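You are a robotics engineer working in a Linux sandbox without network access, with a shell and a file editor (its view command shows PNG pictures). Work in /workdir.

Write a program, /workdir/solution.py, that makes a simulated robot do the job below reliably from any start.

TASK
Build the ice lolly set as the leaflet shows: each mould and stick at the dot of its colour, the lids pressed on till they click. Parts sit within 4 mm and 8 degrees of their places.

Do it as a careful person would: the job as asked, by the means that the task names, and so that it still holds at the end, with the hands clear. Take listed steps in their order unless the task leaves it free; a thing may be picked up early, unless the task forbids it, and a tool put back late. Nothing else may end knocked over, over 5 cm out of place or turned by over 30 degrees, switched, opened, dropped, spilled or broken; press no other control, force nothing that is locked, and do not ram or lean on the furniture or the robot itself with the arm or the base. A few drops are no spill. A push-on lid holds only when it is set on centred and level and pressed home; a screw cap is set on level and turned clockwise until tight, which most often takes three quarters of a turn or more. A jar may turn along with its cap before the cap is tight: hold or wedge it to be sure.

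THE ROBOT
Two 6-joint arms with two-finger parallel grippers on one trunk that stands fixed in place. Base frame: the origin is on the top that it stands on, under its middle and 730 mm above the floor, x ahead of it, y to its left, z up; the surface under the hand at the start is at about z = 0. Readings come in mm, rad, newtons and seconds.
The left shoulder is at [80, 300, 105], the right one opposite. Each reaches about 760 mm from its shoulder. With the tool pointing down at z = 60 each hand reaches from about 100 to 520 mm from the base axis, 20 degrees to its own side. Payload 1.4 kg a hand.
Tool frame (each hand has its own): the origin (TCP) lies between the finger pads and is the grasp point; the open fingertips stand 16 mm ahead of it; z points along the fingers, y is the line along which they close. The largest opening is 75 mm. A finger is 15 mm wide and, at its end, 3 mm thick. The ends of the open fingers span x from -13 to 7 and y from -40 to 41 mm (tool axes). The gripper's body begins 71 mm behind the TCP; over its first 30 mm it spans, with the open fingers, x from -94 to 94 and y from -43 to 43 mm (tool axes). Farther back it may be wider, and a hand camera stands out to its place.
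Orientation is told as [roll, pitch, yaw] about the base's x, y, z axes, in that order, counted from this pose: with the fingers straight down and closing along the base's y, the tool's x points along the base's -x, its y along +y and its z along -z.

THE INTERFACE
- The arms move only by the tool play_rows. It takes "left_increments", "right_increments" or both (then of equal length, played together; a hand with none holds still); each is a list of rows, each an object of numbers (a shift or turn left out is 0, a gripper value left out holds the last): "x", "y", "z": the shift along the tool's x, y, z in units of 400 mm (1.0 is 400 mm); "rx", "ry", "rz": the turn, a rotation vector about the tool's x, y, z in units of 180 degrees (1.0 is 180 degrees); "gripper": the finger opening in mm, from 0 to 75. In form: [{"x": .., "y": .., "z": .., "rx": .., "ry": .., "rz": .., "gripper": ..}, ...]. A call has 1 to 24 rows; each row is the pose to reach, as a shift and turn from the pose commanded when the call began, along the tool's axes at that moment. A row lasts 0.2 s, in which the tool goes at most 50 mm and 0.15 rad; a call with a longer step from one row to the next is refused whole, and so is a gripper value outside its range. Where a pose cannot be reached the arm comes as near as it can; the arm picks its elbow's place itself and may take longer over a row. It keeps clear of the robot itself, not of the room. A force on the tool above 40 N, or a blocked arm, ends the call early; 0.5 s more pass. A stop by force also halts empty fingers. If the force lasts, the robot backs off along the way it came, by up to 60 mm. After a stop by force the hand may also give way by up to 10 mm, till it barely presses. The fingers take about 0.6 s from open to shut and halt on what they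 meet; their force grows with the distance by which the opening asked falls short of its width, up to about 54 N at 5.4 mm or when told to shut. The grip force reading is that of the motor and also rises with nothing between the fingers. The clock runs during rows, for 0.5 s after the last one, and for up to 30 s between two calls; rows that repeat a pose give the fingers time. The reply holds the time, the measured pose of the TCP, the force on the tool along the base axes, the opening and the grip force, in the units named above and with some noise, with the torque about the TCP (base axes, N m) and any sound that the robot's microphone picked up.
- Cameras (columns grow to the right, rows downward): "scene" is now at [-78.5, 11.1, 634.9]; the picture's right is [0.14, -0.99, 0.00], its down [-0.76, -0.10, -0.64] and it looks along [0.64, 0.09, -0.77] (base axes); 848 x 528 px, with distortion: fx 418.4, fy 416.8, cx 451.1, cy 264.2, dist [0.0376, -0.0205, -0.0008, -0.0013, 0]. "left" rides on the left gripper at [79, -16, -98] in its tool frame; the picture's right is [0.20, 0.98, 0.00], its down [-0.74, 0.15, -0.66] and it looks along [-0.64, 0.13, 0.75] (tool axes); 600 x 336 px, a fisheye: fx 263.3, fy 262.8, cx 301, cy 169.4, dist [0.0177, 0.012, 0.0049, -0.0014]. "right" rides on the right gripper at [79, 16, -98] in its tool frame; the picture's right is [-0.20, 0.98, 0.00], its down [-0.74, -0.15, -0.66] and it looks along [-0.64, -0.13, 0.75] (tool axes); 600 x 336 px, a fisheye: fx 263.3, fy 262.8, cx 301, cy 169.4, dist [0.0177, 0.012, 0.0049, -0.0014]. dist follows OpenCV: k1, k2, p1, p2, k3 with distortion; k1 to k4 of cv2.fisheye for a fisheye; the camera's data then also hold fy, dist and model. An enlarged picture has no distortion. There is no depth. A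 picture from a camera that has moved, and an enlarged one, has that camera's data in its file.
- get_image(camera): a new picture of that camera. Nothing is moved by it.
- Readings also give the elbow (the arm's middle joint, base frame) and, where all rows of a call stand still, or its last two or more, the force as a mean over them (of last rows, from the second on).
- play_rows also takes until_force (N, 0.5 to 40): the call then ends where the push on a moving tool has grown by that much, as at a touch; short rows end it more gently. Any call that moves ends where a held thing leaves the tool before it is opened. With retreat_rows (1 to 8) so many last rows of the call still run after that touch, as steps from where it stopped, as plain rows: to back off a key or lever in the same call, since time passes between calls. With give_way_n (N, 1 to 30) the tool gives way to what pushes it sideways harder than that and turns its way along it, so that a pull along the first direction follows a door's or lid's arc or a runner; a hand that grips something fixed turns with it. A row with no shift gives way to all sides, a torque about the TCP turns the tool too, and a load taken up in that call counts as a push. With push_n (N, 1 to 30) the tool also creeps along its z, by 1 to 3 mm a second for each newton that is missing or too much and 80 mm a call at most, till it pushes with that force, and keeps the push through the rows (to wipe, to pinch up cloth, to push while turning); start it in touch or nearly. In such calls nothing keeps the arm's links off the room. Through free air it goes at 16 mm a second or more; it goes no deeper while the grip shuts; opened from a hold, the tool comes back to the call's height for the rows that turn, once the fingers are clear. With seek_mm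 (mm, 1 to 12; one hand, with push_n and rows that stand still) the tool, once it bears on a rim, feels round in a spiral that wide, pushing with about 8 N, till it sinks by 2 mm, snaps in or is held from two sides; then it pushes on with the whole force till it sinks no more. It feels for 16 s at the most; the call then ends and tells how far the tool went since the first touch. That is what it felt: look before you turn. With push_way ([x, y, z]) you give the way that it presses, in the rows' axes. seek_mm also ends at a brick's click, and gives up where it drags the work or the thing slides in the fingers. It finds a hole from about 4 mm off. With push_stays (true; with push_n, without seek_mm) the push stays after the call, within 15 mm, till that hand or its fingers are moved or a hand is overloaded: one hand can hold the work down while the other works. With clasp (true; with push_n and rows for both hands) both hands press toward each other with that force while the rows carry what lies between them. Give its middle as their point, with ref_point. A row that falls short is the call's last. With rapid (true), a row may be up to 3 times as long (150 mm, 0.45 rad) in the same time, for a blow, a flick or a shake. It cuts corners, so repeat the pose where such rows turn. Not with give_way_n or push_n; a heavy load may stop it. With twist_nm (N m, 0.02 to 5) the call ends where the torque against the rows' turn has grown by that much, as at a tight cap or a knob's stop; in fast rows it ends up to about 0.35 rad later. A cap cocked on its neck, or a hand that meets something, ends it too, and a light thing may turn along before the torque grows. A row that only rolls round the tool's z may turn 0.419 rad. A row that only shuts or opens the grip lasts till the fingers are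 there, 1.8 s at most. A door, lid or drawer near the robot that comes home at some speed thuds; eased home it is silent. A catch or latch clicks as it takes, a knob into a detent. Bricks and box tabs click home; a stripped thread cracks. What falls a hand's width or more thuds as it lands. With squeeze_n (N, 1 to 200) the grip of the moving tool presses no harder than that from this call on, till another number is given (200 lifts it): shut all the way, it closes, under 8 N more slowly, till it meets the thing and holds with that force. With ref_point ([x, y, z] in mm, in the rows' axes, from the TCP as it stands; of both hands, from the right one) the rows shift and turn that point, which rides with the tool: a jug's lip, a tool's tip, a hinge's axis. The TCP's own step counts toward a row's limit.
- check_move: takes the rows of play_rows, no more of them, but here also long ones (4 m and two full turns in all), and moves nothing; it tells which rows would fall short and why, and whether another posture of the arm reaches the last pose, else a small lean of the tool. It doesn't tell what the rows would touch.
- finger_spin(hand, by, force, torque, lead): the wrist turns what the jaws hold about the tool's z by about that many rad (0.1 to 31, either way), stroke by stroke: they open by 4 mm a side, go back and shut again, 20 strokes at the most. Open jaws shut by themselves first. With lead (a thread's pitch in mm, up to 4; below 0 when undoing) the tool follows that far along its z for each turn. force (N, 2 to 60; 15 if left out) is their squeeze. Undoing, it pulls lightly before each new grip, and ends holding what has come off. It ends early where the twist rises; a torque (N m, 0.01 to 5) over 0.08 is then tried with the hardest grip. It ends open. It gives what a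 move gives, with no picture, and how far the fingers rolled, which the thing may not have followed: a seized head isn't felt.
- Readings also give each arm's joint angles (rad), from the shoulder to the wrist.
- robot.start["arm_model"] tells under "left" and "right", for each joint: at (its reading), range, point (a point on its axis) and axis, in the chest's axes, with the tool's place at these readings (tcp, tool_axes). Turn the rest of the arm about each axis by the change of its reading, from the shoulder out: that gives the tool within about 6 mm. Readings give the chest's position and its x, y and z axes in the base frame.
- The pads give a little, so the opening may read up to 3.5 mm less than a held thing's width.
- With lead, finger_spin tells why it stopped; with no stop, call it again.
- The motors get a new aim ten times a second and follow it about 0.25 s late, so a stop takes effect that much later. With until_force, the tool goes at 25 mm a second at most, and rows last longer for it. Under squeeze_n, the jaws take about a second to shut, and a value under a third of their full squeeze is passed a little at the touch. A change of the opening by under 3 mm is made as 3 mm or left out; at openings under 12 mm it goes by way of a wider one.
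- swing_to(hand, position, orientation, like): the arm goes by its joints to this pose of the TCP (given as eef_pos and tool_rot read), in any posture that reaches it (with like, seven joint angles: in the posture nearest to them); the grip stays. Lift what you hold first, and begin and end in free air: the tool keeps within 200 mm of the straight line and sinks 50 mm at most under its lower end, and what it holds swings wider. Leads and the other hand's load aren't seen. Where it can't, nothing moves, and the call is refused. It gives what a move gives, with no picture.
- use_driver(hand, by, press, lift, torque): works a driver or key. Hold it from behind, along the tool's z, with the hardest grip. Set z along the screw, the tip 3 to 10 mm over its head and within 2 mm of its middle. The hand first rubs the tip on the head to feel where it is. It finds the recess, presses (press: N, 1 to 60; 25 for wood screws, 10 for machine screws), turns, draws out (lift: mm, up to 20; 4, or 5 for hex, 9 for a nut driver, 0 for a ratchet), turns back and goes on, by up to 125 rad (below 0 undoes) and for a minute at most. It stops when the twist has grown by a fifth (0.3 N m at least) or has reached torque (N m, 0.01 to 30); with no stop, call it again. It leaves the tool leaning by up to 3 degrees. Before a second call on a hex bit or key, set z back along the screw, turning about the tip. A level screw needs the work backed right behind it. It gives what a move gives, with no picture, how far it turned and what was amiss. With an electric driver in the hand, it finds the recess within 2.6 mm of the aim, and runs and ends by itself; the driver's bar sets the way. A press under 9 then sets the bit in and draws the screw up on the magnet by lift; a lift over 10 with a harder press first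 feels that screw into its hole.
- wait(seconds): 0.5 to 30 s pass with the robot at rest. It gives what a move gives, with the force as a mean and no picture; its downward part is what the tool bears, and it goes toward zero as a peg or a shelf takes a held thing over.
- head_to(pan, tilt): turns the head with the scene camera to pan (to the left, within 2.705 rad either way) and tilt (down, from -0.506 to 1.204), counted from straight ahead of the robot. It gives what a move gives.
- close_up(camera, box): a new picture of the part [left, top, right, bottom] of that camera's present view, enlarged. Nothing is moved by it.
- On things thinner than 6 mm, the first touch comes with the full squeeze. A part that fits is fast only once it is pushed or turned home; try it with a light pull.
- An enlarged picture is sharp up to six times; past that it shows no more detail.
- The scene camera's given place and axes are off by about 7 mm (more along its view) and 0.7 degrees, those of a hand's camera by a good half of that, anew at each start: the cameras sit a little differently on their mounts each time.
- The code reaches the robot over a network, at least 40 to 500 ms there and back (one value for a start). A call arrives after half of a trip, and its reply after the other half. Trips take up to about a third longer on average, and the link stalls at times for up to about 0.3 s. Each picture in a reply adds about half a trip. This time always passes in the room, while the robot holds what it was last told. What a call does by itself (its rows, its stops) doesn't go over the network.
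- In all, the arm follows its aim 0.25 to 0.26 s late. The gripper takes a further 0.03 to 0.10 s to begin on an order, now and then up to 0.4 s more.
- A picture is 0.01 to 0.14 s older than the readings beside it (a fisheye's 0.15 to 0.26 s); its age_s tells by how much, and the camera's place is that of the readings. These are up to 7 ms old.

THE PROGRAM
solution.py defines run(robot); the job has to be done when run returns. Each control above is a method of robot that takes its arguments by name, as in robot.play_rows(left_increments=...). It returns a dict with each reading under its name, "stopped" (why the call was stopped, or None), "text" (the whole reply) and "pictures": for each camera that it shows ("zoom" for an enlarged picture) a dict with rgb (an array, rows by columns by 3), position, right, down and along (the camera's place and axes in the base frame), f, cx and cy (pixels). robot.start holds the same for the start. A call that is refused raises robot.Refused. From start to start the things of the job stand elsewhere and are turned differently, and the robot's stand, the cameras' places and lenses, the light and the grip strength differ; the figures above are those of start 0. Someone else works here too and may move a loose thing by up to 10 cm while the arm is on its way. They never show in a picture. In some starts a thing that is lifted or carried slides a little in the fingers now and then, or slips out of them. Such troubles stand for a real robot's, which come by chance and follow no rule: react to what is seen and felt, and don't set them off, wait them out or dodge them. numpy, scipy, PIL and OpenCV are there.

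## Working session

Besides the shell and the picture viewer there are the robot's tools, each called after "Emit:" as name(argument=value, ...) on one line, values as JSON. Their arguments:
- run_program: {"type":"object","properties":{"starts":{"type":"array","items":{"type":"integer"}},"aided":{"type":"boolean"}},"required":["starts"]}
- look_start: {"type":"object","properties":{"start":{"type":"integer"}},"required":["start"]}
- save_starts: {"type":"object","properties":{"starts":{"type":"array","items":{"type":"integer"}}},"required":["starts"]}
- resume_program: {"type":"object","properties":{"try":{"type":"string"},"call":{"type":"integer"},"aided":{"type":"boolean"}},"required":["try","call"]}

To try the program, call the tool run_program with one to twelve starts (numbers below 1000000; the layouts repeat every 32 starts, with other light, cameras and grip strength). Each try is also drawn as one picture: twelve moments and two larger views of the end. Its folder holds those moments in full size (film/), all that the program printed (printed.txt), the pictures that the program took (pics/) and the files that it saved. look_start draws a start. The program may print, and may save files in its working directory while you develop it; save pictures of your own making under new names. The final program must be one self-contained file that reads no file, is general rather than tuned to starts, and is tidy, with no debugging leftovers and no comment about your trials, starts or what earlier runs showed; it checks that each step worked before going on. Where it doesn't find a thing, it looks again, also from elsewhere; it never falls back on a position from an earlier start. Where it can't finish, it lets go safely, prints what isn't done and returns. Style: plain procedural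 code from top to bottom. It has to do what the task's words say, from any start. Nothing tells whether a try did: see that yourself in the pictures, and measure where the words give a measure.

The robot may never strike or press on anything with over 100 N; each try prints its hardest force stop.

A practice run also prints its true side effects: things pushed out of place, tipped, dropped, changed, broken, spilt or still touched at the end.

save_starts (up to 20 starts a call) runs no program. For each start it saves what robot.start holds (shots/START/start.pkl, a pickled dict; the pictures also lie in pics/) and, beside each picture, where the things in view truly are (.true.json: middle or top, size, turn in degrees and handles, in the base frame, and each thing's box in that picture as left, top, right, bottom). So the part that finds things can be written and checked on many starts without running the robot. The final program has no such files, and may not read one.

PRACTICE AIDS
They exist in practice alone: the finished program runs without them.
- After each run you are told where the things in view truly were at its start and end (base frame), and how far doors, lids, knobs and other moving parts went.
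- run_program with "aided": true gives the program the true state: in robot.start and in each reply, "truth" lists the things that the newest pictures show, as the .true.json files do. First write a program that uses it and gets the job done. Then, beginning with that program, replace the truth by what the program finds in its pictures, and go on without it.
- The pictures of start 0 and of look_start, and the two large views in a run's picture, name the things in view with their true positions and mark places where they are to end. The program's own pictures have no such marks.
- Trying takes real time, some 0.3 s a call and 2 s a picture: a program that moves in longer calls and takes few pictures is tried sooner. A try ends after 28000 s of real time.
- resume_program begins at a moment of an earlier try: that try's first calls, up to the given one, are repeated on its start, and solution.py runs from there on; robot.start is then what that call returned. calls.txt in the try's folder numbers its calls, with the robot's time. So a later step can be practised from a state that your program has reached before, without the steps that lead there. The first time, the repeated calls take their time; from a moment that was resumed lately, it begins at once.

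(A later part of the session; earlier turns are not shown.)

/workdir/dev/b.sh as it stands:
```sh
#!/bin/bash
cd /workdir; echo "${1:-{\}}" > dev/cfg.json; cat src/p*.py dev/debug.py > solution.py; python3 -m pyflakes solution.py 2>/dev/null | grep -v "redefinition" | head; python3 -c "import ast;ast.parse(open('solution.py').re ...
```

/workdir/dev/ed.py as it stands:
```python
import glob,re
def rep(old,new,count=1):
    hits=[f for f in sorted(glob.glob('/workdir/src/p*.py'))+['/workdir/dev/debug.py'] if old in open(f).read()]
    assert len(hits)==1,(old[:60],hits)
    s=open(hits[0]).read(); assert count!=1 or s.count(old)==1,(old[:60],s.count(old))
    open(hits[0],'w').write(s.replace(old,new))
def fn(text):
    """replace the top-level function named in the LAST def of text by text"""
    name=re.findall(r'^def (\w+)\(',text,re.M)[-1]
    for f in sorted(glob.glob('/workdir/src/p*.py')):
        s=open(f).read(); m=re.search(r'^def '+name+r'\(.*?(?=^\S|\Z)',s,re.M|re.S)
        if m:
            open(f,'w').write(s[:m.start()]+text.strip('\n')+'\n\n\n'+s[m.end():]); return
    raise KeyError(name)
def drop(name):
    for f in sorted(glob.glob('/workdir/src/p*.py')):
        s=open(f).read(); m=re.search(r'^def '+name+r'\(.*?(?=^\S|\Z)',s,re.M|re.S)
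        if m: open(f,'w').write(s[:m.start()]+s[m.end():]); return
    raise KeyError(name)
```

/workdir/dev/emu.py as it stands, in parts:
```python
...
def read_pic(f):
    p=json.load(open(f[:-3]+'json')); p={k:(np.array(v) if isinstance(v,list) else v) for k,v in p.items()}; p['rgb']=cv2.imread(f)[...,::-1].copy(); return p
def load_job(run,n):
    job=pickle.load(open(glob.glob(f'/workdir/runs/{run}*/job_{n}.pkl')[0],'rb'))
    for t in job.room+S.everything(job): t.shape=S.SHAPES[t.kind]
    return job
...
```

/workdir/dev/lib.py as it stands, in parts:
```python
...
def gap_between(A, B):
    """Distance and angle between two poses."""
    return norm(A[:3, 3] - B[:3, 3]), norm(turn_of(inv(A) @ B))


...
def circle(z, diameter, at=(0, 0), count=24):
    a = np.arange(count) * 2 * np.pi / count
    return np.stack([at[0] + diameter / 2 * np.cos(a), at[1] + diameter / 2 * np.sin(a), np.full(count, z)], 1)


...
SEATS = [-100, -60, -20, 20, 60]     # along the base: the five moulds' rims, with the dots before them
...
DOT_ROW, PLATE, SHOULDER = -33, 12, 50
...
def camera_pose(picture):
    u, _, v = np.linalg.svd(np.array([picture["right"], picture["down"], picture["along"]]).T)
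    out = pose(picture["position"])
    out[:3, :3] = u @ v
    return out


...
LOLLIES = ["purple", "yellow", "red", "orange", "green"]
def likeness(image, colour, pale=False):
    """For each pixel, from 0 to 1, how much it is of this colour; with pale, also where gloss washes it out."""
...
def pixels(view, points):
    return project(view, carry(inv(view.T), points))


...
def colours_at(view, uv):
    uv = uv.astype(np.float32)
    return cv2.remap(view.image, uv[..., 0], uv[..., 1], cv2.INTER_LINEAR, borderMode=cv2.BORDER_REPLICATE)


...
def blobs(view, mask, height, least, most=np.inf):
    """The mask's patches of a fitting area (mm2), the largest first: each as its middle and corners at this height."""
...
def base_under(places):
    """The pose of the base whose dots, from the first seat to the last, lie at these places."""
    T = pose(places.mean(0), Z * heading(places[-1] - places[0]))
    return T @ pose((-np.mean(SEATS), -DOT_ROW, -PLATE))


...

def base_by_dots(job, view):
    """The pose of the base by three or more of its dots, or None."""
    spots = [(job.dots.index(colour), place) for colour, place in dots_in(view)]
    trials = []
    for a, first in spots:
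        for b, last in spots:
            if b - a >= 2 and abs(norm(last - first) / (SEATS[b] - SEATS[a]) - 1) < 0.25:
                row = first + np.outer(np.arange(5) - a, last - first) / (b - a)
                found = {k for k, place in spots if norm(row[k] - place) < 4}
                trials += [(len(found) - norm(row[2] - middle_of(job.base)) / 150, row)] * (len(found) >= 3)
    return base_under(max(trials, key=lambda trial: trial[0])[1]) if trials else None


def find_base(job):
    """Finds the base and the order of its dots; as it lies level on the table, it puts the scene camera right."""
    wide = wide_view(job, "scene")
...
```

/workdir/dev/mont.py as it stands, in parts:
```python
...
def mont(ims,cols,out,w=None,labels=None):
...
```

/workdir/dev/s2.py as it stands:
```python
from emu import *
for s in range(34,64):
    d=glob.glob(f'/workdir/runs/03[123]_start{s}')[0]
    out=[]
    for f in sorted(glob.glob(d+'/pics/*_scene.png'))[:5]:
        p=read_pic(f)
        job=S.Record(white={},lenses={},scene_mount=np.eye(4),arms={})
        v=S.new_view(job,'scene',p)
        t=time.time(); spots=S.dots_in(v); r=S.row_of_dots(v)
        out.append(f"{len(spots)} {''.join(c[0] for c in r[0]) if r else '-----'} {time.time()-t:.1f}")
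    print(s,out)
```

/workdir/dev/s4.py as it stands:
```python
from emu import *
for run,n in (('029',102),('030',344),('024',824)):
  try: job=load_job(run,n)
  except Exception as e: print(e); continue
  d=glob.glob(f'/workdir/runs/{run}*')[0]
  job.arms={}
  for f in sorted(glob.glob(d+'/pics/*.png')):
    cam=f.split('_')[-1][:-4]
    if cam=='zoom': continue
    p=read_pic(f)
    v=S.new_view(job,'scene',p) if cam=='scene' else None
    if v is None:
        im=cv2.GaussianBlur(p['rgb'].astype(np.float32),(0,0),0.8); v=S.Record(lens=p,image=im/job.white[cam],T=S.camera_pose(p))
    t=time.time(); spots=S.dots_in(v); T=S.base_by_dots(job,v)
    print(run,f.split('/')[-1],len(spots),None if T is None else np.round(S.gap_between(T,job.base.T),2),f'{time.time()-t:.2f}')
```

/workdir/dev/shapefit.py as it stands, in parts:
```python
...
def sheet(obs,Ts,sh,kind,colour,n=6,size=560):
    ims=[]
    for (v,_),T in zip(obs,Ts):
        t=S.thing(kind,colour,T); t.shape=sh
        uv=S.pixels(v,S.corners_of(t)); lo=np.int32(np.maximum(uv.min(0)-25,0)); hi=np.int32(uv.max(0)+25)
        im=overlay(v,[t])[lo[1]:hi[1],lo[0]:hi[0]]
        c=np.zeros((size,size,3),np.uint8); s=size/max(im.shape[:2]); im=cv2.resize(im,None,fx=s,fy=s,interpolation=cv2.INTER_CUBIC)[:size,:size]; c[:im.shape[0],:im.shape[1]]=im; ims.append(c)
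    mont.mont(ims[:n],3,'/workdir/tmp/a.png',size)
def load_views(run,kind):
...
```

```bash
cd /workdir/dev; python3 s2.py | awk '{printf "%s %s %s %s %s %s %s %s %s %s %s\n", $1,$2,$3,$5,$6,$8,$9,$11,$12,$14,$15}' | tr -d "[]',"| paste - - - ; sed -i "s/('024',824)//" s4.py; python3 s4.py | paste - - - 
```

```text
34 57 goryp 45 pyrog 80 pyrog 47 pyrog 46 goryp	35 47 goryp 41 pyrog 63 pyrog 41 pyrog 39 goryp	36 73 pyrog 57 goryp 55 goryp 54 goryp 53 goryp
37 35 goryp 38 goryp 54 pyrog 55 pyrog 34 goryp	38 48 goryp 44 pyrog 71 pyrog 43 pyrog 41 pyrog	39 68 pyrog 63 pyrog 68 pyrog 63 pyrog 63 pyrog
40 57 pyrog 46 pyrog 46 pyrog 46 pyrog 45 pyrog	41 40 goryp 33 pyrog 56 pyrog 64 pyrog 33 goryp	42 61 pyrog 47 pyrog 59 goryp 49 goryp 49 pyrog
43 38 pyrog 39 pyrog 64 pyrog 35 pyrog 36 pyrog	44 32 ----- 25 pyrog 50 goryp 50 pyrog 39 goryp	45 56 pyrog 56 goryp 69 goryp 51 pyrog 52 pyrog
46 42 pyrog 27 goryp 47 pyrog 51 pyrog 39 pyrog	47 71 pyrog 58 pyrog 58 goryp 57 pyrog 55 pyrog	48 57 pyrog 40 pyrog 43 pyrog 41 pyrog 39 pyrog
49 74 goryp 57 goryp 57 goryp 60 goryp 58 goryp	50 49 pyrog 39 pyrog 72 pyrog 69 pyrog 41 goryp	51 42 pyrog 34 pyrog 56 pyrog 62 pyrog 48 pyrog
52 60 pyrog 46 pyrog 70 pyrog 42 goryp 40 pyrog	53 69 pyrog 47 pyrog 46 goryp 50 goryp 47 goryp	54 41 pyrog 39 pyrog 63 pyrog 36 pyrog 36 pyrog
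55 51 pyrog 36 goryp 60 pyrog 54 pyrog 45 pyrog	56 53 goryp 30 pyrog 63 pyrog 59 pyrog 47 goryp	57 57 goryp 32 goryp 54 goryp 56 pyrog 52 pyrog
58 59 pyrog 34 pyrog 59 pyrog 69 pyrog 38 pyrog	59 69 goryp 62 goryp 61 pyrog 60 pyrog 58 pyrog	60 64 goryp 43 pyrog 65 goryp 68 pyrog 40 goryp
61 46 goryp 47 pyrog 69 pyrog 49 goryp 47 goryp	62 55 pyrog 43 pyrog 63 pyrog 74 goryp 45 goryp	63 42 pyrog 46 pyrog 70 pyrog 48 pyrog 45 pyrog
029 000_left.png 39 None 0.09	029 000_right.png 21 None 0.07	029 000_scene.png 44 [1.4 0. ] 0.15
029 006_scene.png 31 [1.5 0. ] 0.14	029 008_scene.png 54 [2.3 0. ] 0.17	029 010_scene.png 60 [2.3 0. ] 0.16
029 013_scene.png 31 [1.5 0. ] 0.13	029 014_scene.png 30 [1.5 0. ] 0.15	029 028_left.png 4 [644.9   3. ] 0.04
029 032_left.png 46 [23.7  0. ] 0.07	029 036_left.png 28 [24.  0.] 0.06	029 040_left.png 39 [28.2  0. ] 0.07
029 045_left.png 45 [33.8  0.1] 0.08	029 049_left.png 22 [40.8  0.1] 0.05	029 052_left.png 40 [20.1  0. ] 0.06
029 056_left.png 20 [41.3  0. ] 0.06	029 061_left.png 42 [20.9  0. ] 0.06	029 064_scene.png 32 [1.7 0. ] 0.13
029 067_right.png 0 None 0.03	029 071_right.png 32 [18.5  0. ] 0.06	029 075_right.png 23 [304.2   0.7] 0.06
029 078_right.png 35 [20.2  0. ] 0.07	029 082_right.png 31 [32.  0.] 0.06	029 086_right.png 23 [36.7  0.1] 0.05
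029 090_right.png 24 [14.7  0.1] 0.06	029 094_right.png 35 [17.2  0. ] 0.06	029 097_right.png 34 [31.2  0. ] 0.06
029 101_right.png 29 [15.   0.1] 0.06	029 105_right.png 27 [23.  0.] 0.06	029 108_right.png 28 [21.7  0.1] 0.06
029 112_right.png 35 [20.3  0.1] 0.07	029 115_right.png 46 [17.4  0. ] 0.07	029 119_right.png 32 [16.4  0. ] 0.07
029 121_scene.png 30 [1.2 0. ] 0.14	029 123_scene.png 28 [1.5 0. ] 0.14	029 136_scene.png 15 [1.3 0. ] 0.14
030 126_scene.png 30 [1.4 0. ] 0.13	030 139_scene.png 14 [1.4 0. ] 0.14	030 167_scene.png 14 [1.2 0. ] 0.13
030 180_scene.png 35 [1.4 0. ] 0.13	030 195_scene.png 35 [1.3 0. ] 0.16	030 208_scene.png 25 [1.4 0. ] 0.14
030 225_scene.png 21 [1.8 0. ] 0.13	030 239_scene.png 20 [1.9 0. ] 0.14	030 255_scene.png 20 [2. 0.] 0.14
030 268_scene.png 24 [1.6 0. ] 0.11	030 287_scene.png 29 [1.4 0. ] 0.14	030 302_scene.png 29 [1.4 0. ] 0.15
030 320_scene.png 28 [1.6 0. ] 0.12	030 342_scene.png 25 None 0.15	030 356_scene.png 22 [1.9 0. ] 0.13
030 378_scene.png 16 [0.8 0. ] 0.12	030 381_scene.png 37 [1.7 0. ] 0.16	030 383_scene.png 38 [1.6 0. ] 0.15
030 385_scene.png 35 [1.5 0. ] 0.13	030 387_scene.png 32 [1.6 0. ] 0.16	030 389_scene.png 35 [1.6 0. ] 0.15
030 391_scene.png 37 [1.9 0. ] 0.14	030 393_scene.png 36 [1.5 0. ] 0.16	
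```

```bash
cd /workdir/dev; cat > ch6.py <<'E'
from ed import *
fn('''
def dots_in(view):
    """The colours and places of small patches that have white all round them."""
    spots = [(colour, points[0]) for colour in LOLLIES
             for points in blobs(view, likeness(view.image, colour, pale=True) > 0.42, PLATE, 25, 260)]
    return [(colour, place) for colour, place in spots
            if likeness(colours_at(view, pixels(view, circle(PLATE, 19, place))[None]), "white", pale=True).mean() > 0.75]
''')
E
python3 ch6.py; python3 s2.py | awk '{printf "%s %s %s %s %s %s %s %s %s %s %s\n", $1,$2,$3,$5,$6,$8,$9,$11,$12,$14,$15}' | tr -d "[]',"| paste - - - ;  python3 s4.py | paste - - - 
```

```text
34 19 pyrog 19 pyrog 41 goryp 18 pyrog 20 pyrog	35 15 pyrog 19 goryp 29 pyrog 16 pyrog 16 goryp	36 30 pyrog 18 goryp 19 pyrog 19 goryp 19 goryp
37 14 pyrog 14 pyrog 26 goryp 29 goryp 14 goryp	38 19 pyrog 19 goryp 37 pyrog 20 pyrog 22 pyrog	39 36 pyrog 33 pyrog 30 goryp 33 pyrog 32 goryp
40 23 pyrog 21 pyrog 22 pyrog 22 pyrog 20 pyrog	41 16 pyrog 15 pyrog 26 goryp 36 goryp 15 pyrog	42 24 pyrog 20 goryp 33 pyrog 23 pyrog 22 pyrog
43 15 pyrog 18 pyrog 29 pyrog 18 pyrog 17 pyrog	44 13 pyrog 13 pyrog 18 goryp 32 pyrog 21 pyrog	45 29 pyrog 25 pyrog 33 goryp 24 pyrog 25 pyrog
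46 16 pyrog 14 pyrog 22 pyrog 32 goryp 21 goryp	47 37 goryp 23 pyrog 24 pyrog 24 pyrog 24 pyrog	48 19 pyrog 17 pyrog 18 goryp 17 goryp 17 goryp
49 29 pyrog 24 pyrog 26 pyrog 25 pyrog 25 pyrog	50 12 pyrog 19 pyrog 24 pyrog 38 pyrog 18 pyrog	51 21 pyrog 15 pyrog 25 pyrog 31 goryp 21 pyrog
52 19 pyrog 18 goryp 42 pyrog 18 pyrog 18 pyrog	53 24 pyrog 24 pyrog 22 pyrog 25 pyrog 25 pyrog	54 18 pyrog 17 goryp 26 goryp 16 goryp 16 goryp
55 18 pyrog 13 pyrog 17 pyrog 28 pyrog 18 pyrog	56 16 pyrog 14 pyrog 25 pyrog 34 pyrog 23 goryp	57 13 pyrog 13 pyrog 17 pyrog 35 goryp 20 pyrog
58 18 pyrog 13 pyrog 27 pyrog 37 pyrog 13 pyrog	59 32 goryp 25 pyrog 26 goryp 25 pyrog 26 goryp	60 19 pyrog 14 goryp 33 goryp 41 goryp 14 pyrog
61 20 goryp 17 pyrog 41 goryp 20 pyrog 21 pyrog	62 18 pyrog 18 goryp 32 goryp 38 pyrog 18 goryp	63 16 pyrog 19 goryp 38 pyrog 18 goryp 17 goryp
029 000_left.png 19 None 0.11	029 000_right.png 3 None 0.08	029 000_scene.png 15 [1.8 0. ] 0.16
029 006_scene.png 16 [1.5 0. ] 0.13	029 008_scene.png 20 [2.3 0. ] 0.15	029 010_scene.png 36 [2.2 0. ] 0.14
029 013_scene.png 16 [1.4 0. ] 0.15	029 014_scene.png 15 [1.5 0. ] 0.13	029 028_left.png 4 [644.9   3. ] 0.04
029 032_left.png 9 [23.  0.] 0.06	029 036_left.png 11 [24.7  0. ] 0.08	029 040_left.png 9 [28.2  0. ] 0.06
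029 045_left.png 10 [33.7  0.1] 0.08	029 049_left.png 6 [40.5  0.1] 0.06	029 052_left.png 9 [20.2  0. ] 0.08
029 056_left.png 6 [41.2  0. ] 0.07	029 061_left.png 13 [21.7  0. ] 0.07	029 064_scene.png 16 [1.5 0. ] 0.15
029 067_right.png 0 None 0.03	029 071_right.png 6 [17.8  0.1] 0.05	029 075_right.png 7 None 0.05
029 078_right.png 18 [19.8  0. ] 0.07	029 082_right.png 7 None 0.09	029 086_right.png 8 [36.7  0.1] 0.06
029 090_right.png 1 None 0.05	029 094_right.png 19 [16.9  0. ] 0.06	029 097_right.png 9 [31.1  0.1] 0.07
029 101_right.png 11 [14.3  0.1] 0.06	029 105_right.png 8 [23.4  0. ] 0.07	029 108_right.png 9 [22.2  0.1] 0.05
029 112_right.png 6 [20.2  0.1] 0.06	029 115_right.png 20 [16.7  0. ] 0.07	029 119_right.png 6 [16.5  0. ] 0.06
029 121_scene.png 16 [1.5 0. ] 0.15	029 123_scene.png 16 [1.1 0. ] 0.13	029 136_scene.png 6 [1.5 0. ] 0.13
030 126_scene.png 16 [1.4 0. ] 0.12	030 139_scene.png 6 [1.3 0. ] 0.14	030 167_scene.png 6 [1.3 0. ] 0.12
030 180_scene.png 13 [1.6 0. ] 0.14	030 195_scene.png 14 [1.5 0. ] 0.17	030 208_scene.png 4 [1.3 0. ] 0.12
030 225_scene.png 9 [1.7 0. ] 0.12	030 239_scene.png 11 [1.4 0. ] 0.15	030 255_scene.png 10 [1.7 0. ] 0.12
030 268_scene.png 10 [1.4 0. ] 0.12	030 287_scene.png 12 [1.4 0. ] 0.16	030 302_scene.png 17 [1.4 0. ] 0.13
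030 320_scene.png 16 [1.3 0. ] 0.12	030 342_scene.png 10 None 0.15	030 356_scene.png 10 [1.2 0. ] 0.11
030 378_scene.png 6 [1.1 0. ] 0.12	030 381_scene.png 18 [1.4 0. ] 0.16	030 383_scene.png 18 [1.5 0. ] 0.13
030 385_scene.png 18 [1.5 0. ] 0.13	030 387_scene.png 18 [1.5 0. ] 0.16	030 389_scene.png 17 [1.4 0. ] 0.13
030 391_scene.png 17 [1.5 0. ] 0.13	030 393_scene.png 17 [1.5 0. ] 0.17	
```

```bash
cd /workdir/dev; cat > s5.py <<'E'
from emu import *
job=load_job('029',102); d=glob.glob('/workdir/runs/029*')[0]; ims=[]
for n in (75,82,90,86):
    p=read_pic(f'{d}/pics/{n:03d}_right.png')
    im=cv2.GaussianBlur(p['rgb'].astype(np.float32),(0,0),0.8); v=S.Record(lens=p,image=im/job.white['right'],T=S.camera_pose(p))
    o=cv2.resize(p['rgb'][...,::-1],None,fx=1.5,fy=1.5)
    for c in S.LOLLIES:
        for pts in S.blobs(v,S.likeness(v.image,c,pale=True)>0.42,12,10,2000):
            uv=S.pixels(v,S.circle(12,19,pts[0])); w=S.likeness(S.colours_at(v,uv[None]),'white',pale=True).mean()
            if w>0.4:
                cv2.polylines(o,[np.int32(uv*1.5)],True,(0,255,0) if w>.75 else (0,0,255),1); cv2.putText(o,f'{c[0]}{w:.2f}',tuple(np.int32(uv[0]*1.5)),0,.4,(0,255,255))
    ims.append(o)
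mont.mont(ims,2,'/workdir/tmp/a.png',900,list('abcd'))
E
python3 s5.py
```

```text
(no output)
```

View /workdir/tmp/a.png

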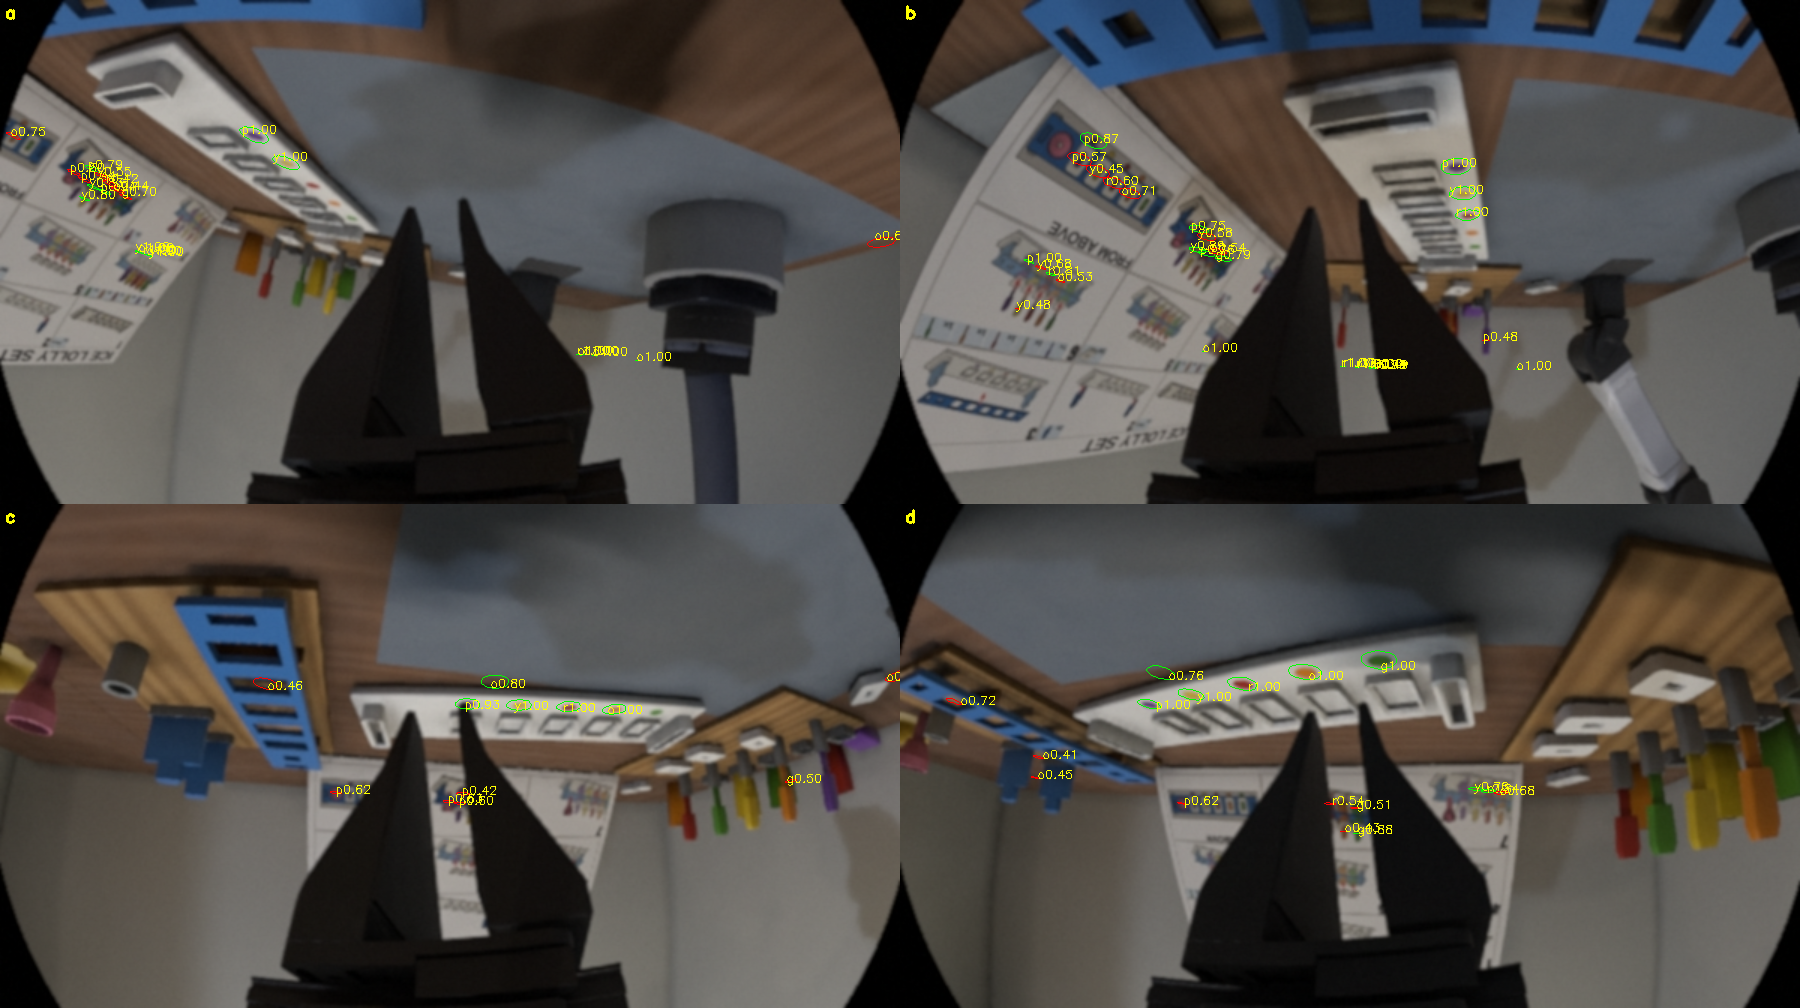

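```bash
cd /workdir/dev; cat > ch6.py <<'E'
from ed import *
rep("> 0.42, PLATE, 25, 260)]","> 0.42, PLATE, 8, 260)]")
fn('''
def base_by_dots(job, view):
    """The pose of the base by three or more of its dots, or None."""
    spots = [(job.dots.index(colour), place) for colour, place in dots_in(view)]
    trials = []
    for a, first in spots:
        for b, last in spots:
            if b - a >= 2 and abs(norm(last - first) / (SEATS[b] - SEATS[a]) - 1) < 0.25:
                row = first + np.outer(np.arange(5) - a, last - first) / (b - a)
                found = {k for k, place in spots if norm(row[k] - place) < 4}
                distance, angle = gap_between(base_under(row), job.base.T)
                if len(found) >= 3 and distance < 150 and angle < 1:
                    trials.append((len(found) - distance / 100, base_under(row)))
    return max(trials, key=lambda trial: trial[0])[1] if trials else None
''')
E
python3 ch6.py; python3 s2.py | awk '{printf "%s %s %s %s %s %s\n", $1,$3,$6,$9,$12,$15}' | grep -e "--" ;  python3 s4.py | grep None; ./b.sh '{"survey":1}'
```

```text
029 000_left.png 25 None 0.12
029 000_right.png 7 None 0.08
029 028_left.png 4 None 0.03
029 067_right.png 0 None 0.02
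029 075_right.png 8 None 0.05
030 342_scene.png 10 None 0.16
{"survey":1}
```

Emit:
run_program(starts=[44,46,50,51,55,56,57,32,33])

```text
start 44: the program ran to its end; ended at 23 s after 18 calls; force stops 0; side effects: none; picture: runs/034_start44/film.png
truly, at the start (base frame, mm): lolly stand base middle [372.0, 12.0, 13.0], turned -89.0 degrees; end frame middle [411.0, -334.0, 43.0], turned -4.0 degrees; end frame middle [476.0, -338.0, 43.0], turned -4.0 degrees; mould deck middle [387.0, -236.0, 24.0], turned -4.0 degrees; lolly mould middle [390.0, 368.0, 47.0], turned 0.0 degrees; lolly stick middle [443.0, 294.0, 58.0], turned 0.0 degrees; lolly mould middle [539.0, 345.0, 38.0], turned -160.0 degrees; lolly stick middle [337.0, 294.0, 58.0], turned 0.0 degrees; lolly mould middle [336.0, 368.0, 47.0], turned 0.0 degrees; lolly stick middle [499.0, 294.0, 58.0], turned 0.0 degrees; lolly mould middle [444.0, 368.0, 47.0], turned 0.0 degrees; lolly stick middle [391.0, 294.0, 58.0], turned 0.0 degrees; lolly mould middle [223.0, 352.0, 38.0], turned -120.0 degrees; lolly stick middle [283.0, 294.0, 58.0], turned 0.0 degrees; lolly filler middle [335.0, -367.0, 41.0], turned 38.0 degrees; drip lid middle [336.0, 216.0, 17.0], turned 0.0 degrees
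truly, at the end (base frame, mm): lolly stand base middle [372.0, 12.0, 13.0], turned -89.0 degrees; end frame middle [411.0, -334.0, 43.0], turned -4.0 degrees; end frame middle [476.0, -338.0, 43.0], turned -4.0 degrees; mould deck middle [387.0, -236.0, 24.0], turned -4.0 degrees; lolly mould middle [390.0, 368.0, 47.0], turned 0.0 degrees; lolly stick middle [443.0, 294.0, 58.0], turned 0.0 degrees; lolly mould middle [539.0, 345.0, 38.0], turned -160.0 degrees; lolly stick middle [337.0, 294.0, 58.0], turned 0.0 degrees; lolly mould middle [336.0, 368.0, 47.0], turned 0.0 degrees; lolly stick middle [499.0, 294.0, 58.0], turned 0.0 degrees; lolly mould middle [444.0, 368.0, 47.0], turned 0.0 degrees; lolly stick middle [391.0, 294.0, 58.0], turned 0.0 degrees; lolly mould middle [223.0, 352.0, 38.0], turned -120.0 degrees; lolly stick middle [283.0, 294.0, 58.0], turned 0.0 degrees; lolly filler middle [335.0, -367.0, 41.0], turned 38.0 degrees; drip lid middle [336.0, 216.0, 17.0], turned 0.0 degrees

start 46: the program ran to its end; ended at 26 s after 21 calls; force stops 0; side effects: none; picture: runs/034_start46/film.png
truly, at the start (base frame, mm): lolly stand base middle [393.0, -5.0, 13.0], turned -85.0 degrees; end frame middle [379.0, -340.0, 43.0], turned -8.0 degrees; end frame middle [443.0, -349.0, 43.0], turned -8.0 degrees; mould deck middle [362.0, -241.0, 24.0], turned -8.0 degrees; lolly mould middle [390.0, 368.0, 47.0], turned 0.0 degrees; lolly stick middle [443.0, 294.0, 58.0], turned 0.0 degrees; lolly mould middle [533.0, 439.0, 11.0], turned 66.0 degrees; lolly stick middle [337.0, 294.0, 58.0], turned 0.0 degrees; lolly mould middle [336.0, 368.0, 47.0], turned 0.0 degrees; lolly stick middle [499.0, 294.0, 58.0], turned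 0.0 degrees; lolly mould middle [444.0, 368.0, 47.0], turned 0.0 degrees; lolly stick middle [391.0, 294.0, 58.0], turned 0.0 degrees; lolly mould middle [259.0, 447.0, 38.0], turned -153.0 degrees; lolly stick middle [283.0, 294.0, 58.0], turned 0.0 degrees; lolly filler middle [546.0, -305.0, 32.0], turned -53.0 degrees; drip lid middle [335.0, 249.0, 17.0], turned 81.0 degrees
truly, at the end (base frame, mm): lolly stand base middle [393.0, -5.0, 13.0], turned -85.0 degrees; end frame middle [379.0, -340.0, 43.0], turned -8.0 degrees; end frame middle [443.0, -349.0, 43.0], turned -8.0 degrees; mould deck middle [362.0, -241.0, 24.0], turned -8.0 degrees; lolly mould middle [390.0, 368.0, 47.0], turned 0.0 degrees; lolly stick middle [443.0, 294.0, 58.0], turned 0.0 degrees; lolly mould middle [533.0, 439.0, 11.0], turned 66.0 degrees; lolly stick middle [337.0, 294.0, 58.0], turned 0.0 degrees; lolly mould middle [336.0, 368.0, 47.0], turned 0.0 degrees; lolly stick middle [499.0, 294.0, 58.0], turned 0.0 degrees; lolly mould middle [444.0, 368.0, 47.0], turned 0.0 degrees; lolly stick middle [391.0, 294.0, 58.0], turned 0.0 degrees; lolly mould middle [259.0, 447.0, 38.0], turned -153.0 degrees; lolly stick middle [283.0, 294.0, 58.0], turned 0.0 degrees; lolly filler middle [546.0, -305.0, 32.0], turned -53.0 degrees; drip lid middle [335.0, 249.0, 17.0], turned 81.0 degrees

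start 50: the program ran to its end; ended at 22 s after 22 calls; force stops 0; side effects: none; picture: runs/034_start50/film.png
truly, at the start (base frame, mm): lolly stand base middle [389.0, -7.0, 13.0], turned -88.0 degrees; end frame middle [387.0, -358.0, 43.0], turned -9.0 degrees; end frame middle [452.0, -368.0, 43.0], turned -9.0 degrees; mould deck middle [372.0, -258.0, 24.0], turned -9.0 degrees; lolly mould middle [374.0, 441.0, 38.0], turned 93.0 degrees; lolly stick middle [443.0, 294.0, 58.0], turned 0.0 degrees; lolly stick middle [337.0, 294.0, 58.0], turned 0.0 degrees; lolly mould middle [336.0, 368.0, 47.0], turned 0.0 degrees; lolly stick middle [499.0, 294.0, 58.0], turned 0.0 degrees; lolly mould middle [459.0, 441.0, 11.0], turned -98.0 degrees; lolly stick middle [391.0, 294.0, 58.0], turned 0.0 degrees; lolly mould middle [229.0, 377.0, 38.0], turned 65.0 degrees; lolly stick middle [283.0, 294.0, 58.0], turned 0.0 degrees; lolly filler middle [493.0, -349.0, 41.0], turned -102.0 degrees; drip lid middle [336.0, 216.0, 17.0], turned 0.0 degrees; drip lid middle [390.0, 216.0, 17.0], turned 0.0 degrees
truly, at the end (base frame, mm): lolly stand base middle [389.0, -7.0, 13.0], turned -88.0 degrees; end frame middle [387.0, -358.0, 43.0], turned -9.0 degrees; end frame middle [452.0, -368.0, 43.0], turned -9.0 degrees; mould deck middle [372.0, -258.0, 24.0], turned -9.0 degrees; lolly mould middle [374.0, 441.0, 38.0], turned 93.0 degrees; lolly stick middle [443.0, 294.0, 58.0], turned 0.0 degrees; lolly mould middle [529.0, 421.0, 38.0], turned 106.0 degrees; lolly stick middle [337.0, 294.0, 58.0], turned 0.0 degrees; lolly mould middle [336.0, 368.0, 47.0], turned 0.0 degrees; lolly stick middle [499.0, 294.0, 58.0], turned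 0.0 degrees; lolly mould middle [459.0, 441.0, 11.0], turned -98.0 degrees; lolly stick middle [391.0, 294.0, 58.0], turned 0.0 degrees; lolly mould middle [229.0, 377.0, 38.0], turned 65.0 degrees; lolly stick middle [283.0, 294.0, 58.0], turned 0.0 degrees; lolly filler middle [493.0, -349.0, 41.0], turned -102.0 degrees; drip lid middle [336.0, 216.0, 17.0], turned 0.0 degrees

start 51: the program ran to its end; ended at 20 s after 21 calls; force stops 0; side effects: none; picture: runs/034_start51/film.png
truly, at the start (base frame, mm): lolly stand base middle [416.0, 10.0, 13.0], turned -86.0 degrees; end frame middle [420.0, -316.0, 43.0], turned 0.0 degrees; end frame middle [485.0, -316.0, 43.0], turned 0.0 degrees; mould deck middle [390.0, -220.0, 24.0], turned 0.0 degrees; lolly mould middle [382.0, 434.0, 38.0], turned -101.0 degrees; lolly stick middle [445.0, 294.0, 58.0], turned 0.0 degrees; lolly mould middle [524.0, 396.0, 47.0], turned 59.0 degrees; lolly stick middle [337.0, 294.0, 58.0], turned 0.0 degrees; lolly mould middle [365.0, 384.0, 47.0], turned -18.0 degrees; lolly stick middle [497.0, 294.0, 58.0], turned 0.0 degrees; lolly mould middle [444.0, 368.0, 47.0], turned 0.0 degrees; lolly stick middle [391.0, 294.0, 58.0], turned 0.0 degrees; lolly mould middle [218.0, 436.0, 38.0], turned -8.0 degrees; lolly stick middle [282.0, 294.0, 58.0], turned 0.0 degrees; lolly filler middle [291.0, -404.0, 32.0], turned -162.0 degrees; drip lid middle [336.0, 216.0, 17.0], turned 0.0 degrees
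truly, at the end (base frame, mm): lolly stand base middle [416.0, 10.0, 13.0], turned -86.0 degrees; end frame middle [420.0, -316.0, 43.0], turned 0.0 degrees; end frame middle [485.0, -316.0, 43.0], turned 0.0 degrees; mould deck middle [390.0, -220.0, 24.0], turned 0.0 degrees; lolly mould middle [382.0, 434.0, 38.0], turned -101.0 degrees; lolly stick middle [445.0, 294.0, 58.0], turned 0.0 degrees; lolly mould middle [524.0, 396.0, 47.0], turned 59.0 degrees; lolly stick middle [337.0, 294.0, 58.0], turned 0.0 degrees; lolly mould middle [365.0, 384.0, 47.0], turned -18.0 degrees; lolly stick middle [497.0, 294.0, 58.0], turned 0.0 degrees; lolly mould middle [444.0, 368.0, 47.0], turned 0.0 degrees; lolly stick middle [391.0, 294.0, 58.0], turned 0.0 degrees; lolly mould middle [218.0, 436.0, 38.0], turned -8.0 degrees; lolly stick middle [282.0, 294.0, 58.0], turned 0.0 degrees; lolly filler middle [291.0, -404.0, 32.0], turned -162.0 degrees; drip lid middle [336.0, 216.0, 17.0], turned 0.0 degrees

start 55: the program ran to its end; ended at 22 s after 19 calls; force stops 0; side effects: none; picture: runs/034_start55/film.png
truly, at the start (base frame, mm): lolly stand base middle [405.0, -13.0, 13.0], turned -89.0 degrees; end frame middle [420.0, -316.0, 43.0], turned 0.0 degrees; end frame middle [485.0, -316.0, 43.0], turned 0.0 degrees; mould deck middle [390.0, -220.0, 24.0], turned 0.0 degrees; lolly mould middle [395.0, 427.0, 38.0], turned -32.0 degrees; lolly stick middle [444.0, 294.0, 58.0], turned 0.0 degrees; lolly mould middle [565.0, 359.0, 11.0], turned -155.0 degrees; lolly stick middle [335.0, 294.0, 58.0], turned 0.0 degrees; lolly mould middle [332.0, 438.0, 38.0], turned 73.0 degrees; lolly stick middle [498.0, 294.0, 58.0],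 turned 0.0 degrees; lolly mould middle [462.0, 440.0, 38.0], turned -160.0 degrees; lolly stick middle [390.0, 294.0, 58.0], turned 0.0 degrees; lolly stick middle [282.0, 294.0, 58.0], turned 0.0 degrees; lolly filler middle [291.0, -392.0, 32.0], turned -46.0 degrees; drip lid middle [339.0, 190.0, 17.0], turned -14.0 degrees; drip lid middle [390.0, 216.0, 17.0], turned 0.0 degrees
truly, at the end (base frame, mm): lolly stand base middle [405.0, -13.0, 13.0], turned -89.0 degrees; end frame middle [420.0, -316.0, 43.0], turned 0.0 degrees; end frame middle [485.0, -316.0, 43.0], turned 0.0 degrees; mould deck middle [390.0, -220.0, 24.0], turned 0.0 degrees; lolly mould middle [395.0, 427.0, 38.0], turned -32.0 degrees; lolly stick middle [444.0, 294.0, 58.0], turned 0.0 degrees; lolly mould middle [565.0, 359.0, 11.0], turned -155.0 degrees; lolly stick middle [335.0, 294.0, 58.0], turned 0.0 degrees; lolly mould middle [332.0, 438.0, 38.0], turned 73.0 degrees; lolly stick middle [498.0, 294.0, 58.0], turned 0.0 degrees; lolly mould middle [462.0, 440.0, 38.0], turned -160.0 degrees; lolly stick middle [390.0, 294.0, 58.0], turned 0.0 degrees; lolly mould middle [190.0, 381.0, 38.0], turned -102.0 degrees; lolly stick middle [282.0, 294.0, 58.0], turned 0.0 degrees; lolly filler middle [291.0, -392.0, 32.0], turned -46.0 degrees; drip lid middle [339.0, 190.0, 17.0], turned -14.0 degrees

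start 56: the program ran to its end; ended at 18 s after 19 calls; force stops 0; side effects: none; picture: runs/034_start56/film.png
truly, at the start (base frame, mm): lolly stand base middle [373.0, 10.0, 13.0], turned -91.0 degrees; end frame middle [385.0, -340.0, 43.0], turned -3.0 degrees; end frame middle [450.0, -343.0, 43.0], turned -3.0 degrees; mould deck middle [361.0, -242.0, 24.0], turned -3.0 degrees; lolly mould middle [390.0, 368.0, 47.0], turned 0.0 degrees; lolly stick middle [443.0, 294.0, 58.0], turned 0.0 degrees; lolly mould middle [498.0, 368.0, 47.0], turned 0.0 degrees; lolly stick middle [337.0, 294.0, 58.0], turned 0.0 degrees; lolly mould middle [336.0, 368.0, 47.0], turned 0.0 degrees; lolly stick middle [499.0, 294.0, 58.0], turned 0.0 degrees; lolly mould middle [444.0, 368.0, 47.0], turned 0.0 degrees; lolly stick middle [391.0, 294.0, 58.0], turned 0.0 degrees; lolly mould middle [233.0, 371.0, 38.0], turned 8.0 degrees; lolly stick middle [283.0, 294.0, 58.0], turned 0.0 degrees; lolly filler middle [481.0, -122.0, 32.0], turned -15.0 degrees; drip lid middle [322.0, 249.0, 17.0], turned -84.0 degrees
truly, at the end (base frame, mm): lolly stand base middle [373.0, 10.0, 13.0], turned -91.0 degrees; end frame middle [385.0, -340.0, 43.0], turned -3.0 degrees; end frame middle [450.0, -343.0, 43.0], turned -3.0 degrees; mould deck middle [361.0, -242.0, 24.0], turned -3.0 degrees; lolly mould middle [390.0, 368.0, 47.0], turned 0.0 degrees; lolly stick middle [443.0, 294.0, 58.0], turned 0.0 degrees; lolly mould middle [498.0, 368.0, 47.0], turned 0.0 degrees; lolly stick middle [337.0, 294.0, 58.0], turned 0.0 degrees; lolly mould middle [336.0, 368.0, 47.0], turned 0.0 degrees; lolly stick middle [499.0, 294.0, 58.0], turned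 0.0 degrees; lolly mould middle [444.0, 368.0, 47.0], turned 0.0 degrees; lolly stick middle [391.0, 294.0, 58.0], turned 0.0 degrees; lolly mould middle [233.0, 371.0, 38.0], turned 8.0 degrees; lolly stick middle [283.0, 294.0, 58.0], turned 0.0 degrees; lolly filler middle [481.0, -122.0, 32.0], turned -15.0 degrees; drip lid middle [322.0, 249.0, 17.0], turned -84.0 degrees

start 57: the program ran to its end; ended at 20 s after 20 calls; force stops 0; side effects: none; picture: runs/034_start57/film.png
truly, at the start (base frame, mm): lolly stand base middle [409.0, 3.0, 13.0], turned -109.0 degrees; end frame middle [405.0, -312.0, 43.0], turned 2.0 degrees; end frame middle [470.0, -309.0, 43.0], turned 2.0 degrees; mould deck middle [371.0, -217.0, 24.0], turned 2.0 degrees; lolly mould middle [369.0, 441.0, 38.0], turned 109.0 degrees; lolly stick middle [443.0, 294.0, 58.0], turned 0.0 degrees; lolly mould middle [552.0, 319.0, 38.0], turned -69.0 degrees; lolly stick middle [337.0, 294.0, 58.0], turned 0.0 degrees; lolly mould middle [336.0, 368.0, 47.0], turned 0.0 degrees; lolly stick middle [499.0, 294.0, 58.0], turned 0.0 degrees; lolly mould middle [444.0, 368.0, 47.0], turned 0.0 degrees; lolly stick middle [391.0, 294.0, 58.0], turned 0.0 degrees; lolly mould middle [241.0, 429.0, 38.0], turned -111.0 degrees; lolly stick middle [283.0, 294.0, 58.0], turned 0.0 degrees; lolly filler middle [581.0, -353.0, 32.0], turned 124.0 degrees; drip lid middle [336.0, 216.0, 17.0], turned 0.0 degrees
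truly, at the end (base frame, mm): lolly stand base middle [409.0, 3.0, 13.0], turned -109.0 degrees; end frame middle [405.0, -312.0, 43.0], turned 2.0 degrees; end frame middle [470.0, -309.0, 43.0], turned 2.0 degrees; mould deck middle [371.0, -217.0, 24.0], turned 2.0 degrees; lolly mould middle [369.0, 441.0, 38.0], turned 109.0 degrees; lolly stick middle [443.0, 294.0, 58.0], turned 0.0 degrees; lolly mould middle [552.0, 319.0, 38.0], turned -69.0 degrees; lolly stick middle [337.0, 294.0, 58.0], turned 0.0 degrees; lolly mould middle [336.0, 368.0, 47.0], turned 0.0 degrees; lolly stick middle [499.0, 294.0, 58.0], turned 0.0 degrees; lolly mould middle [444.0, 368.0, 47.0], turned 0.0 degrees; lolly stick middle [391.0, 294.0, 58.0], turned 0.0 degrees; lolly mould middle [241.0, 429.0, 38.0], turned -111.0 degrees; lolly stick middle [283.0, 294.0, 58.0], turned 0.0 degrees; lolly filler middle [581.0, -353.0, 32.0], turned 124.0 degrees; drip lid middle [336.0, 216.0, 17.0], turned 0.0 degrees

start 32: the program ran to its end; ended at 24 s after 23 calls; force stops 0; side effects: none; picture: runs/034_start32/film.png
truly, at the start (base frame, mm): lolly stand base middle [322.0, 51.0, 13.0], turned -81.0 degrees; end frame middle [370.0, -266.0, 43.0], turned 0.0 degrees; end frame middle [435.0, -266.0, 43.0], turned 0.0 degrees; mould deck middle [340.0, -170.0, 24.0], turned 0.0 degrees; lolly mould middle [379.0, 516.0, 38.0], turned 46.0 degrees; lolly stick middle [393.0, 344.0, 58.0], turned 0.0 degrees; lolly mould middle [540.0, 356.0, 11.0], turned 164.0 degrees; lolly stick middle [287.0, 344.0, 58.0], turned 0.0 degrees; lolly mould middle [295.0, 473.0, 38.0], turned -112.0 degrees; lolly stick middle [449.0, 344.0, 58.0], turned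 0.0 degrees; lolly mould middle [394.0, 418.0, 47.0], turned 0.0 degrees; lolly stick middle [341.0, 344.0, 58.0], turned 0.0 degrees; lolly mould middle [208.0, 483.0, 38.0], turned -105.0 degrees; lolly stick middle [233.0, 344.0, 58.0], turned 0.0 degrees; lolly filler middle [392.0, -364.0, 32.0], turned -83.0 degrees; drip lid middle [286.0, 266.0, 17.0], turned 0.0 degrees
truly, at the end (base frame, mm): lolly stand base middle [322.0, 51.0, 13.0], turned -81.0 degrees; end frame middle [370.0, -266.0, 43.0], turned 0.0 degrees; end frame middle [435.0, -266.0, 43.0], turned 0.0 degrees; mould deck middle [340.0, -170.0, 24.0], turned 0.0 degrees; lolly mould middle [379.0, 516.0, 38.0], turned 46.0 degrees; lolly stick middle [393.0, 344.0, 58.0], turned 0.0 degrees; lolly mould middle [540.0, 356.0, 11.0], turned 164.0 degrees; lolly stick middle [287.0, 344.0, 58.0], turned 0.0 degrees; lolly mould middle [295.0, 473.0, 38.0], turned -112.0 degrees; lolly stick middle [449.0, 344.0, 58.0], turned 0.0 degrees; lolly mould middle [394.0, 418.0, 47.0], turned 0.0 degrees; lolly stick middle [341.0, 344.0, 58.0], turned 0.0 degrees; lolly mould middle [208.0, 483.0, 38.0], turned -105.0 degrees; lolly stick middle [233.0, 344.0, 58.0], turned 0.0 degrees; lolly filler middle [392.0, -364.0, 32.0], turned -83.0 degrees; drip lid middle [286.0, 266.0, 17.0], turned 0.0 degrees

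start 33: the program ran to its end; ended at 22 s after 22 calls; force stops 0; side effects: none; picture: runs/034_start33/film.png
truly, at the start (base frame, mm): lolly stand base middle [331.0, 42.0, 13.0], turned -79.0 degrees; end frame middle [370.0, -266.0, 43.0], turned 0.0 degrees; end frame middle [435.0, -266.0, 43.0], turned 0.0 degrees; mould deck middle [340.0, -170.0, 24.0], turned 0.0 degrees; lolly mould middle [360.0, 466.0, 38.0], turned -90.0 degrees; lolly stick middle [393.0, 344.0, 58.0], turned 0.0 degrees; lolly mould middle [527.0, 409.0, 38.0], turned -147.0 degrees; lolly stick middle [287.0, 344.0, 58.0], turned 0.0 degrees; lolly mould middle [280.0, 500.0, 38.0], turned -67.0 degrees; lolly stick middle [449.0, 344.0, 58.0], turned 0.0 degrees; lolly mould middle [394.0, 418.0, 47.0], turned 0.0 degrees; lolly stick middle [341.0, 344.0, 58.0], turned 0.0 degrees; lolly mould middle [233.0, 489.0, 11.0], turned -89.0 degrees; lolly stick middle [233.0, 344.0, 58.0], turned 0.0 degrees; lolly filler middle [281.0, -351.0, 32.0], turned 62.0 degrees; drip lid middle [282.0, 291.0, 17.0], turned -12.0 degrees
truly, at the end (base frame, mm): lolly stand base middle [331.0, 42.0, 13.0], turned -79.0 degrees; end frame middle [370.0, -266.0, 43.0], turned 0.0 degrees; end frame middle [435.0, -266.0, 43.0], turned 0.0 degrees; mould deck middle [340.0, -170.0, 24.0], turned 0.0 degrees; lolly mould middle [360.0, 466.0, 38.0], turned -90.0 degrees; lolly stick middle [393.0, 344.0, 58.0], turned 0.0 degrees; lolly mould middle [527.0, 409.0, 38.0], turned -147.0 degrees; lolly stick middle [287.0, 344.0, 58.0], turned 0.0 degrees; lolly mould middle [280.0, 500.0, 38.0], turned -67.0 degrees; lolly stick middle [449.0, 344.0, 58.0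], turned 0.0 degrees; lolly mould middle [394.0, 418.0, 47.0], turned 0.0 degrees; lolly stick middle [341.0, 344.0, 58.0], turned 0.0 degrees; lolly mould middle [233.0, 489.0, 11.0], turned -89.0 degrees; lolly stick middle [233.0, 344.0, 58.0], turned 0.0 degrees; lolly filler middle [281.0, -351.0, 32.0], turned 62.0 degrees; drip lid middle [282.0, 291.0, 17.0], turned -12.0 degrees
```

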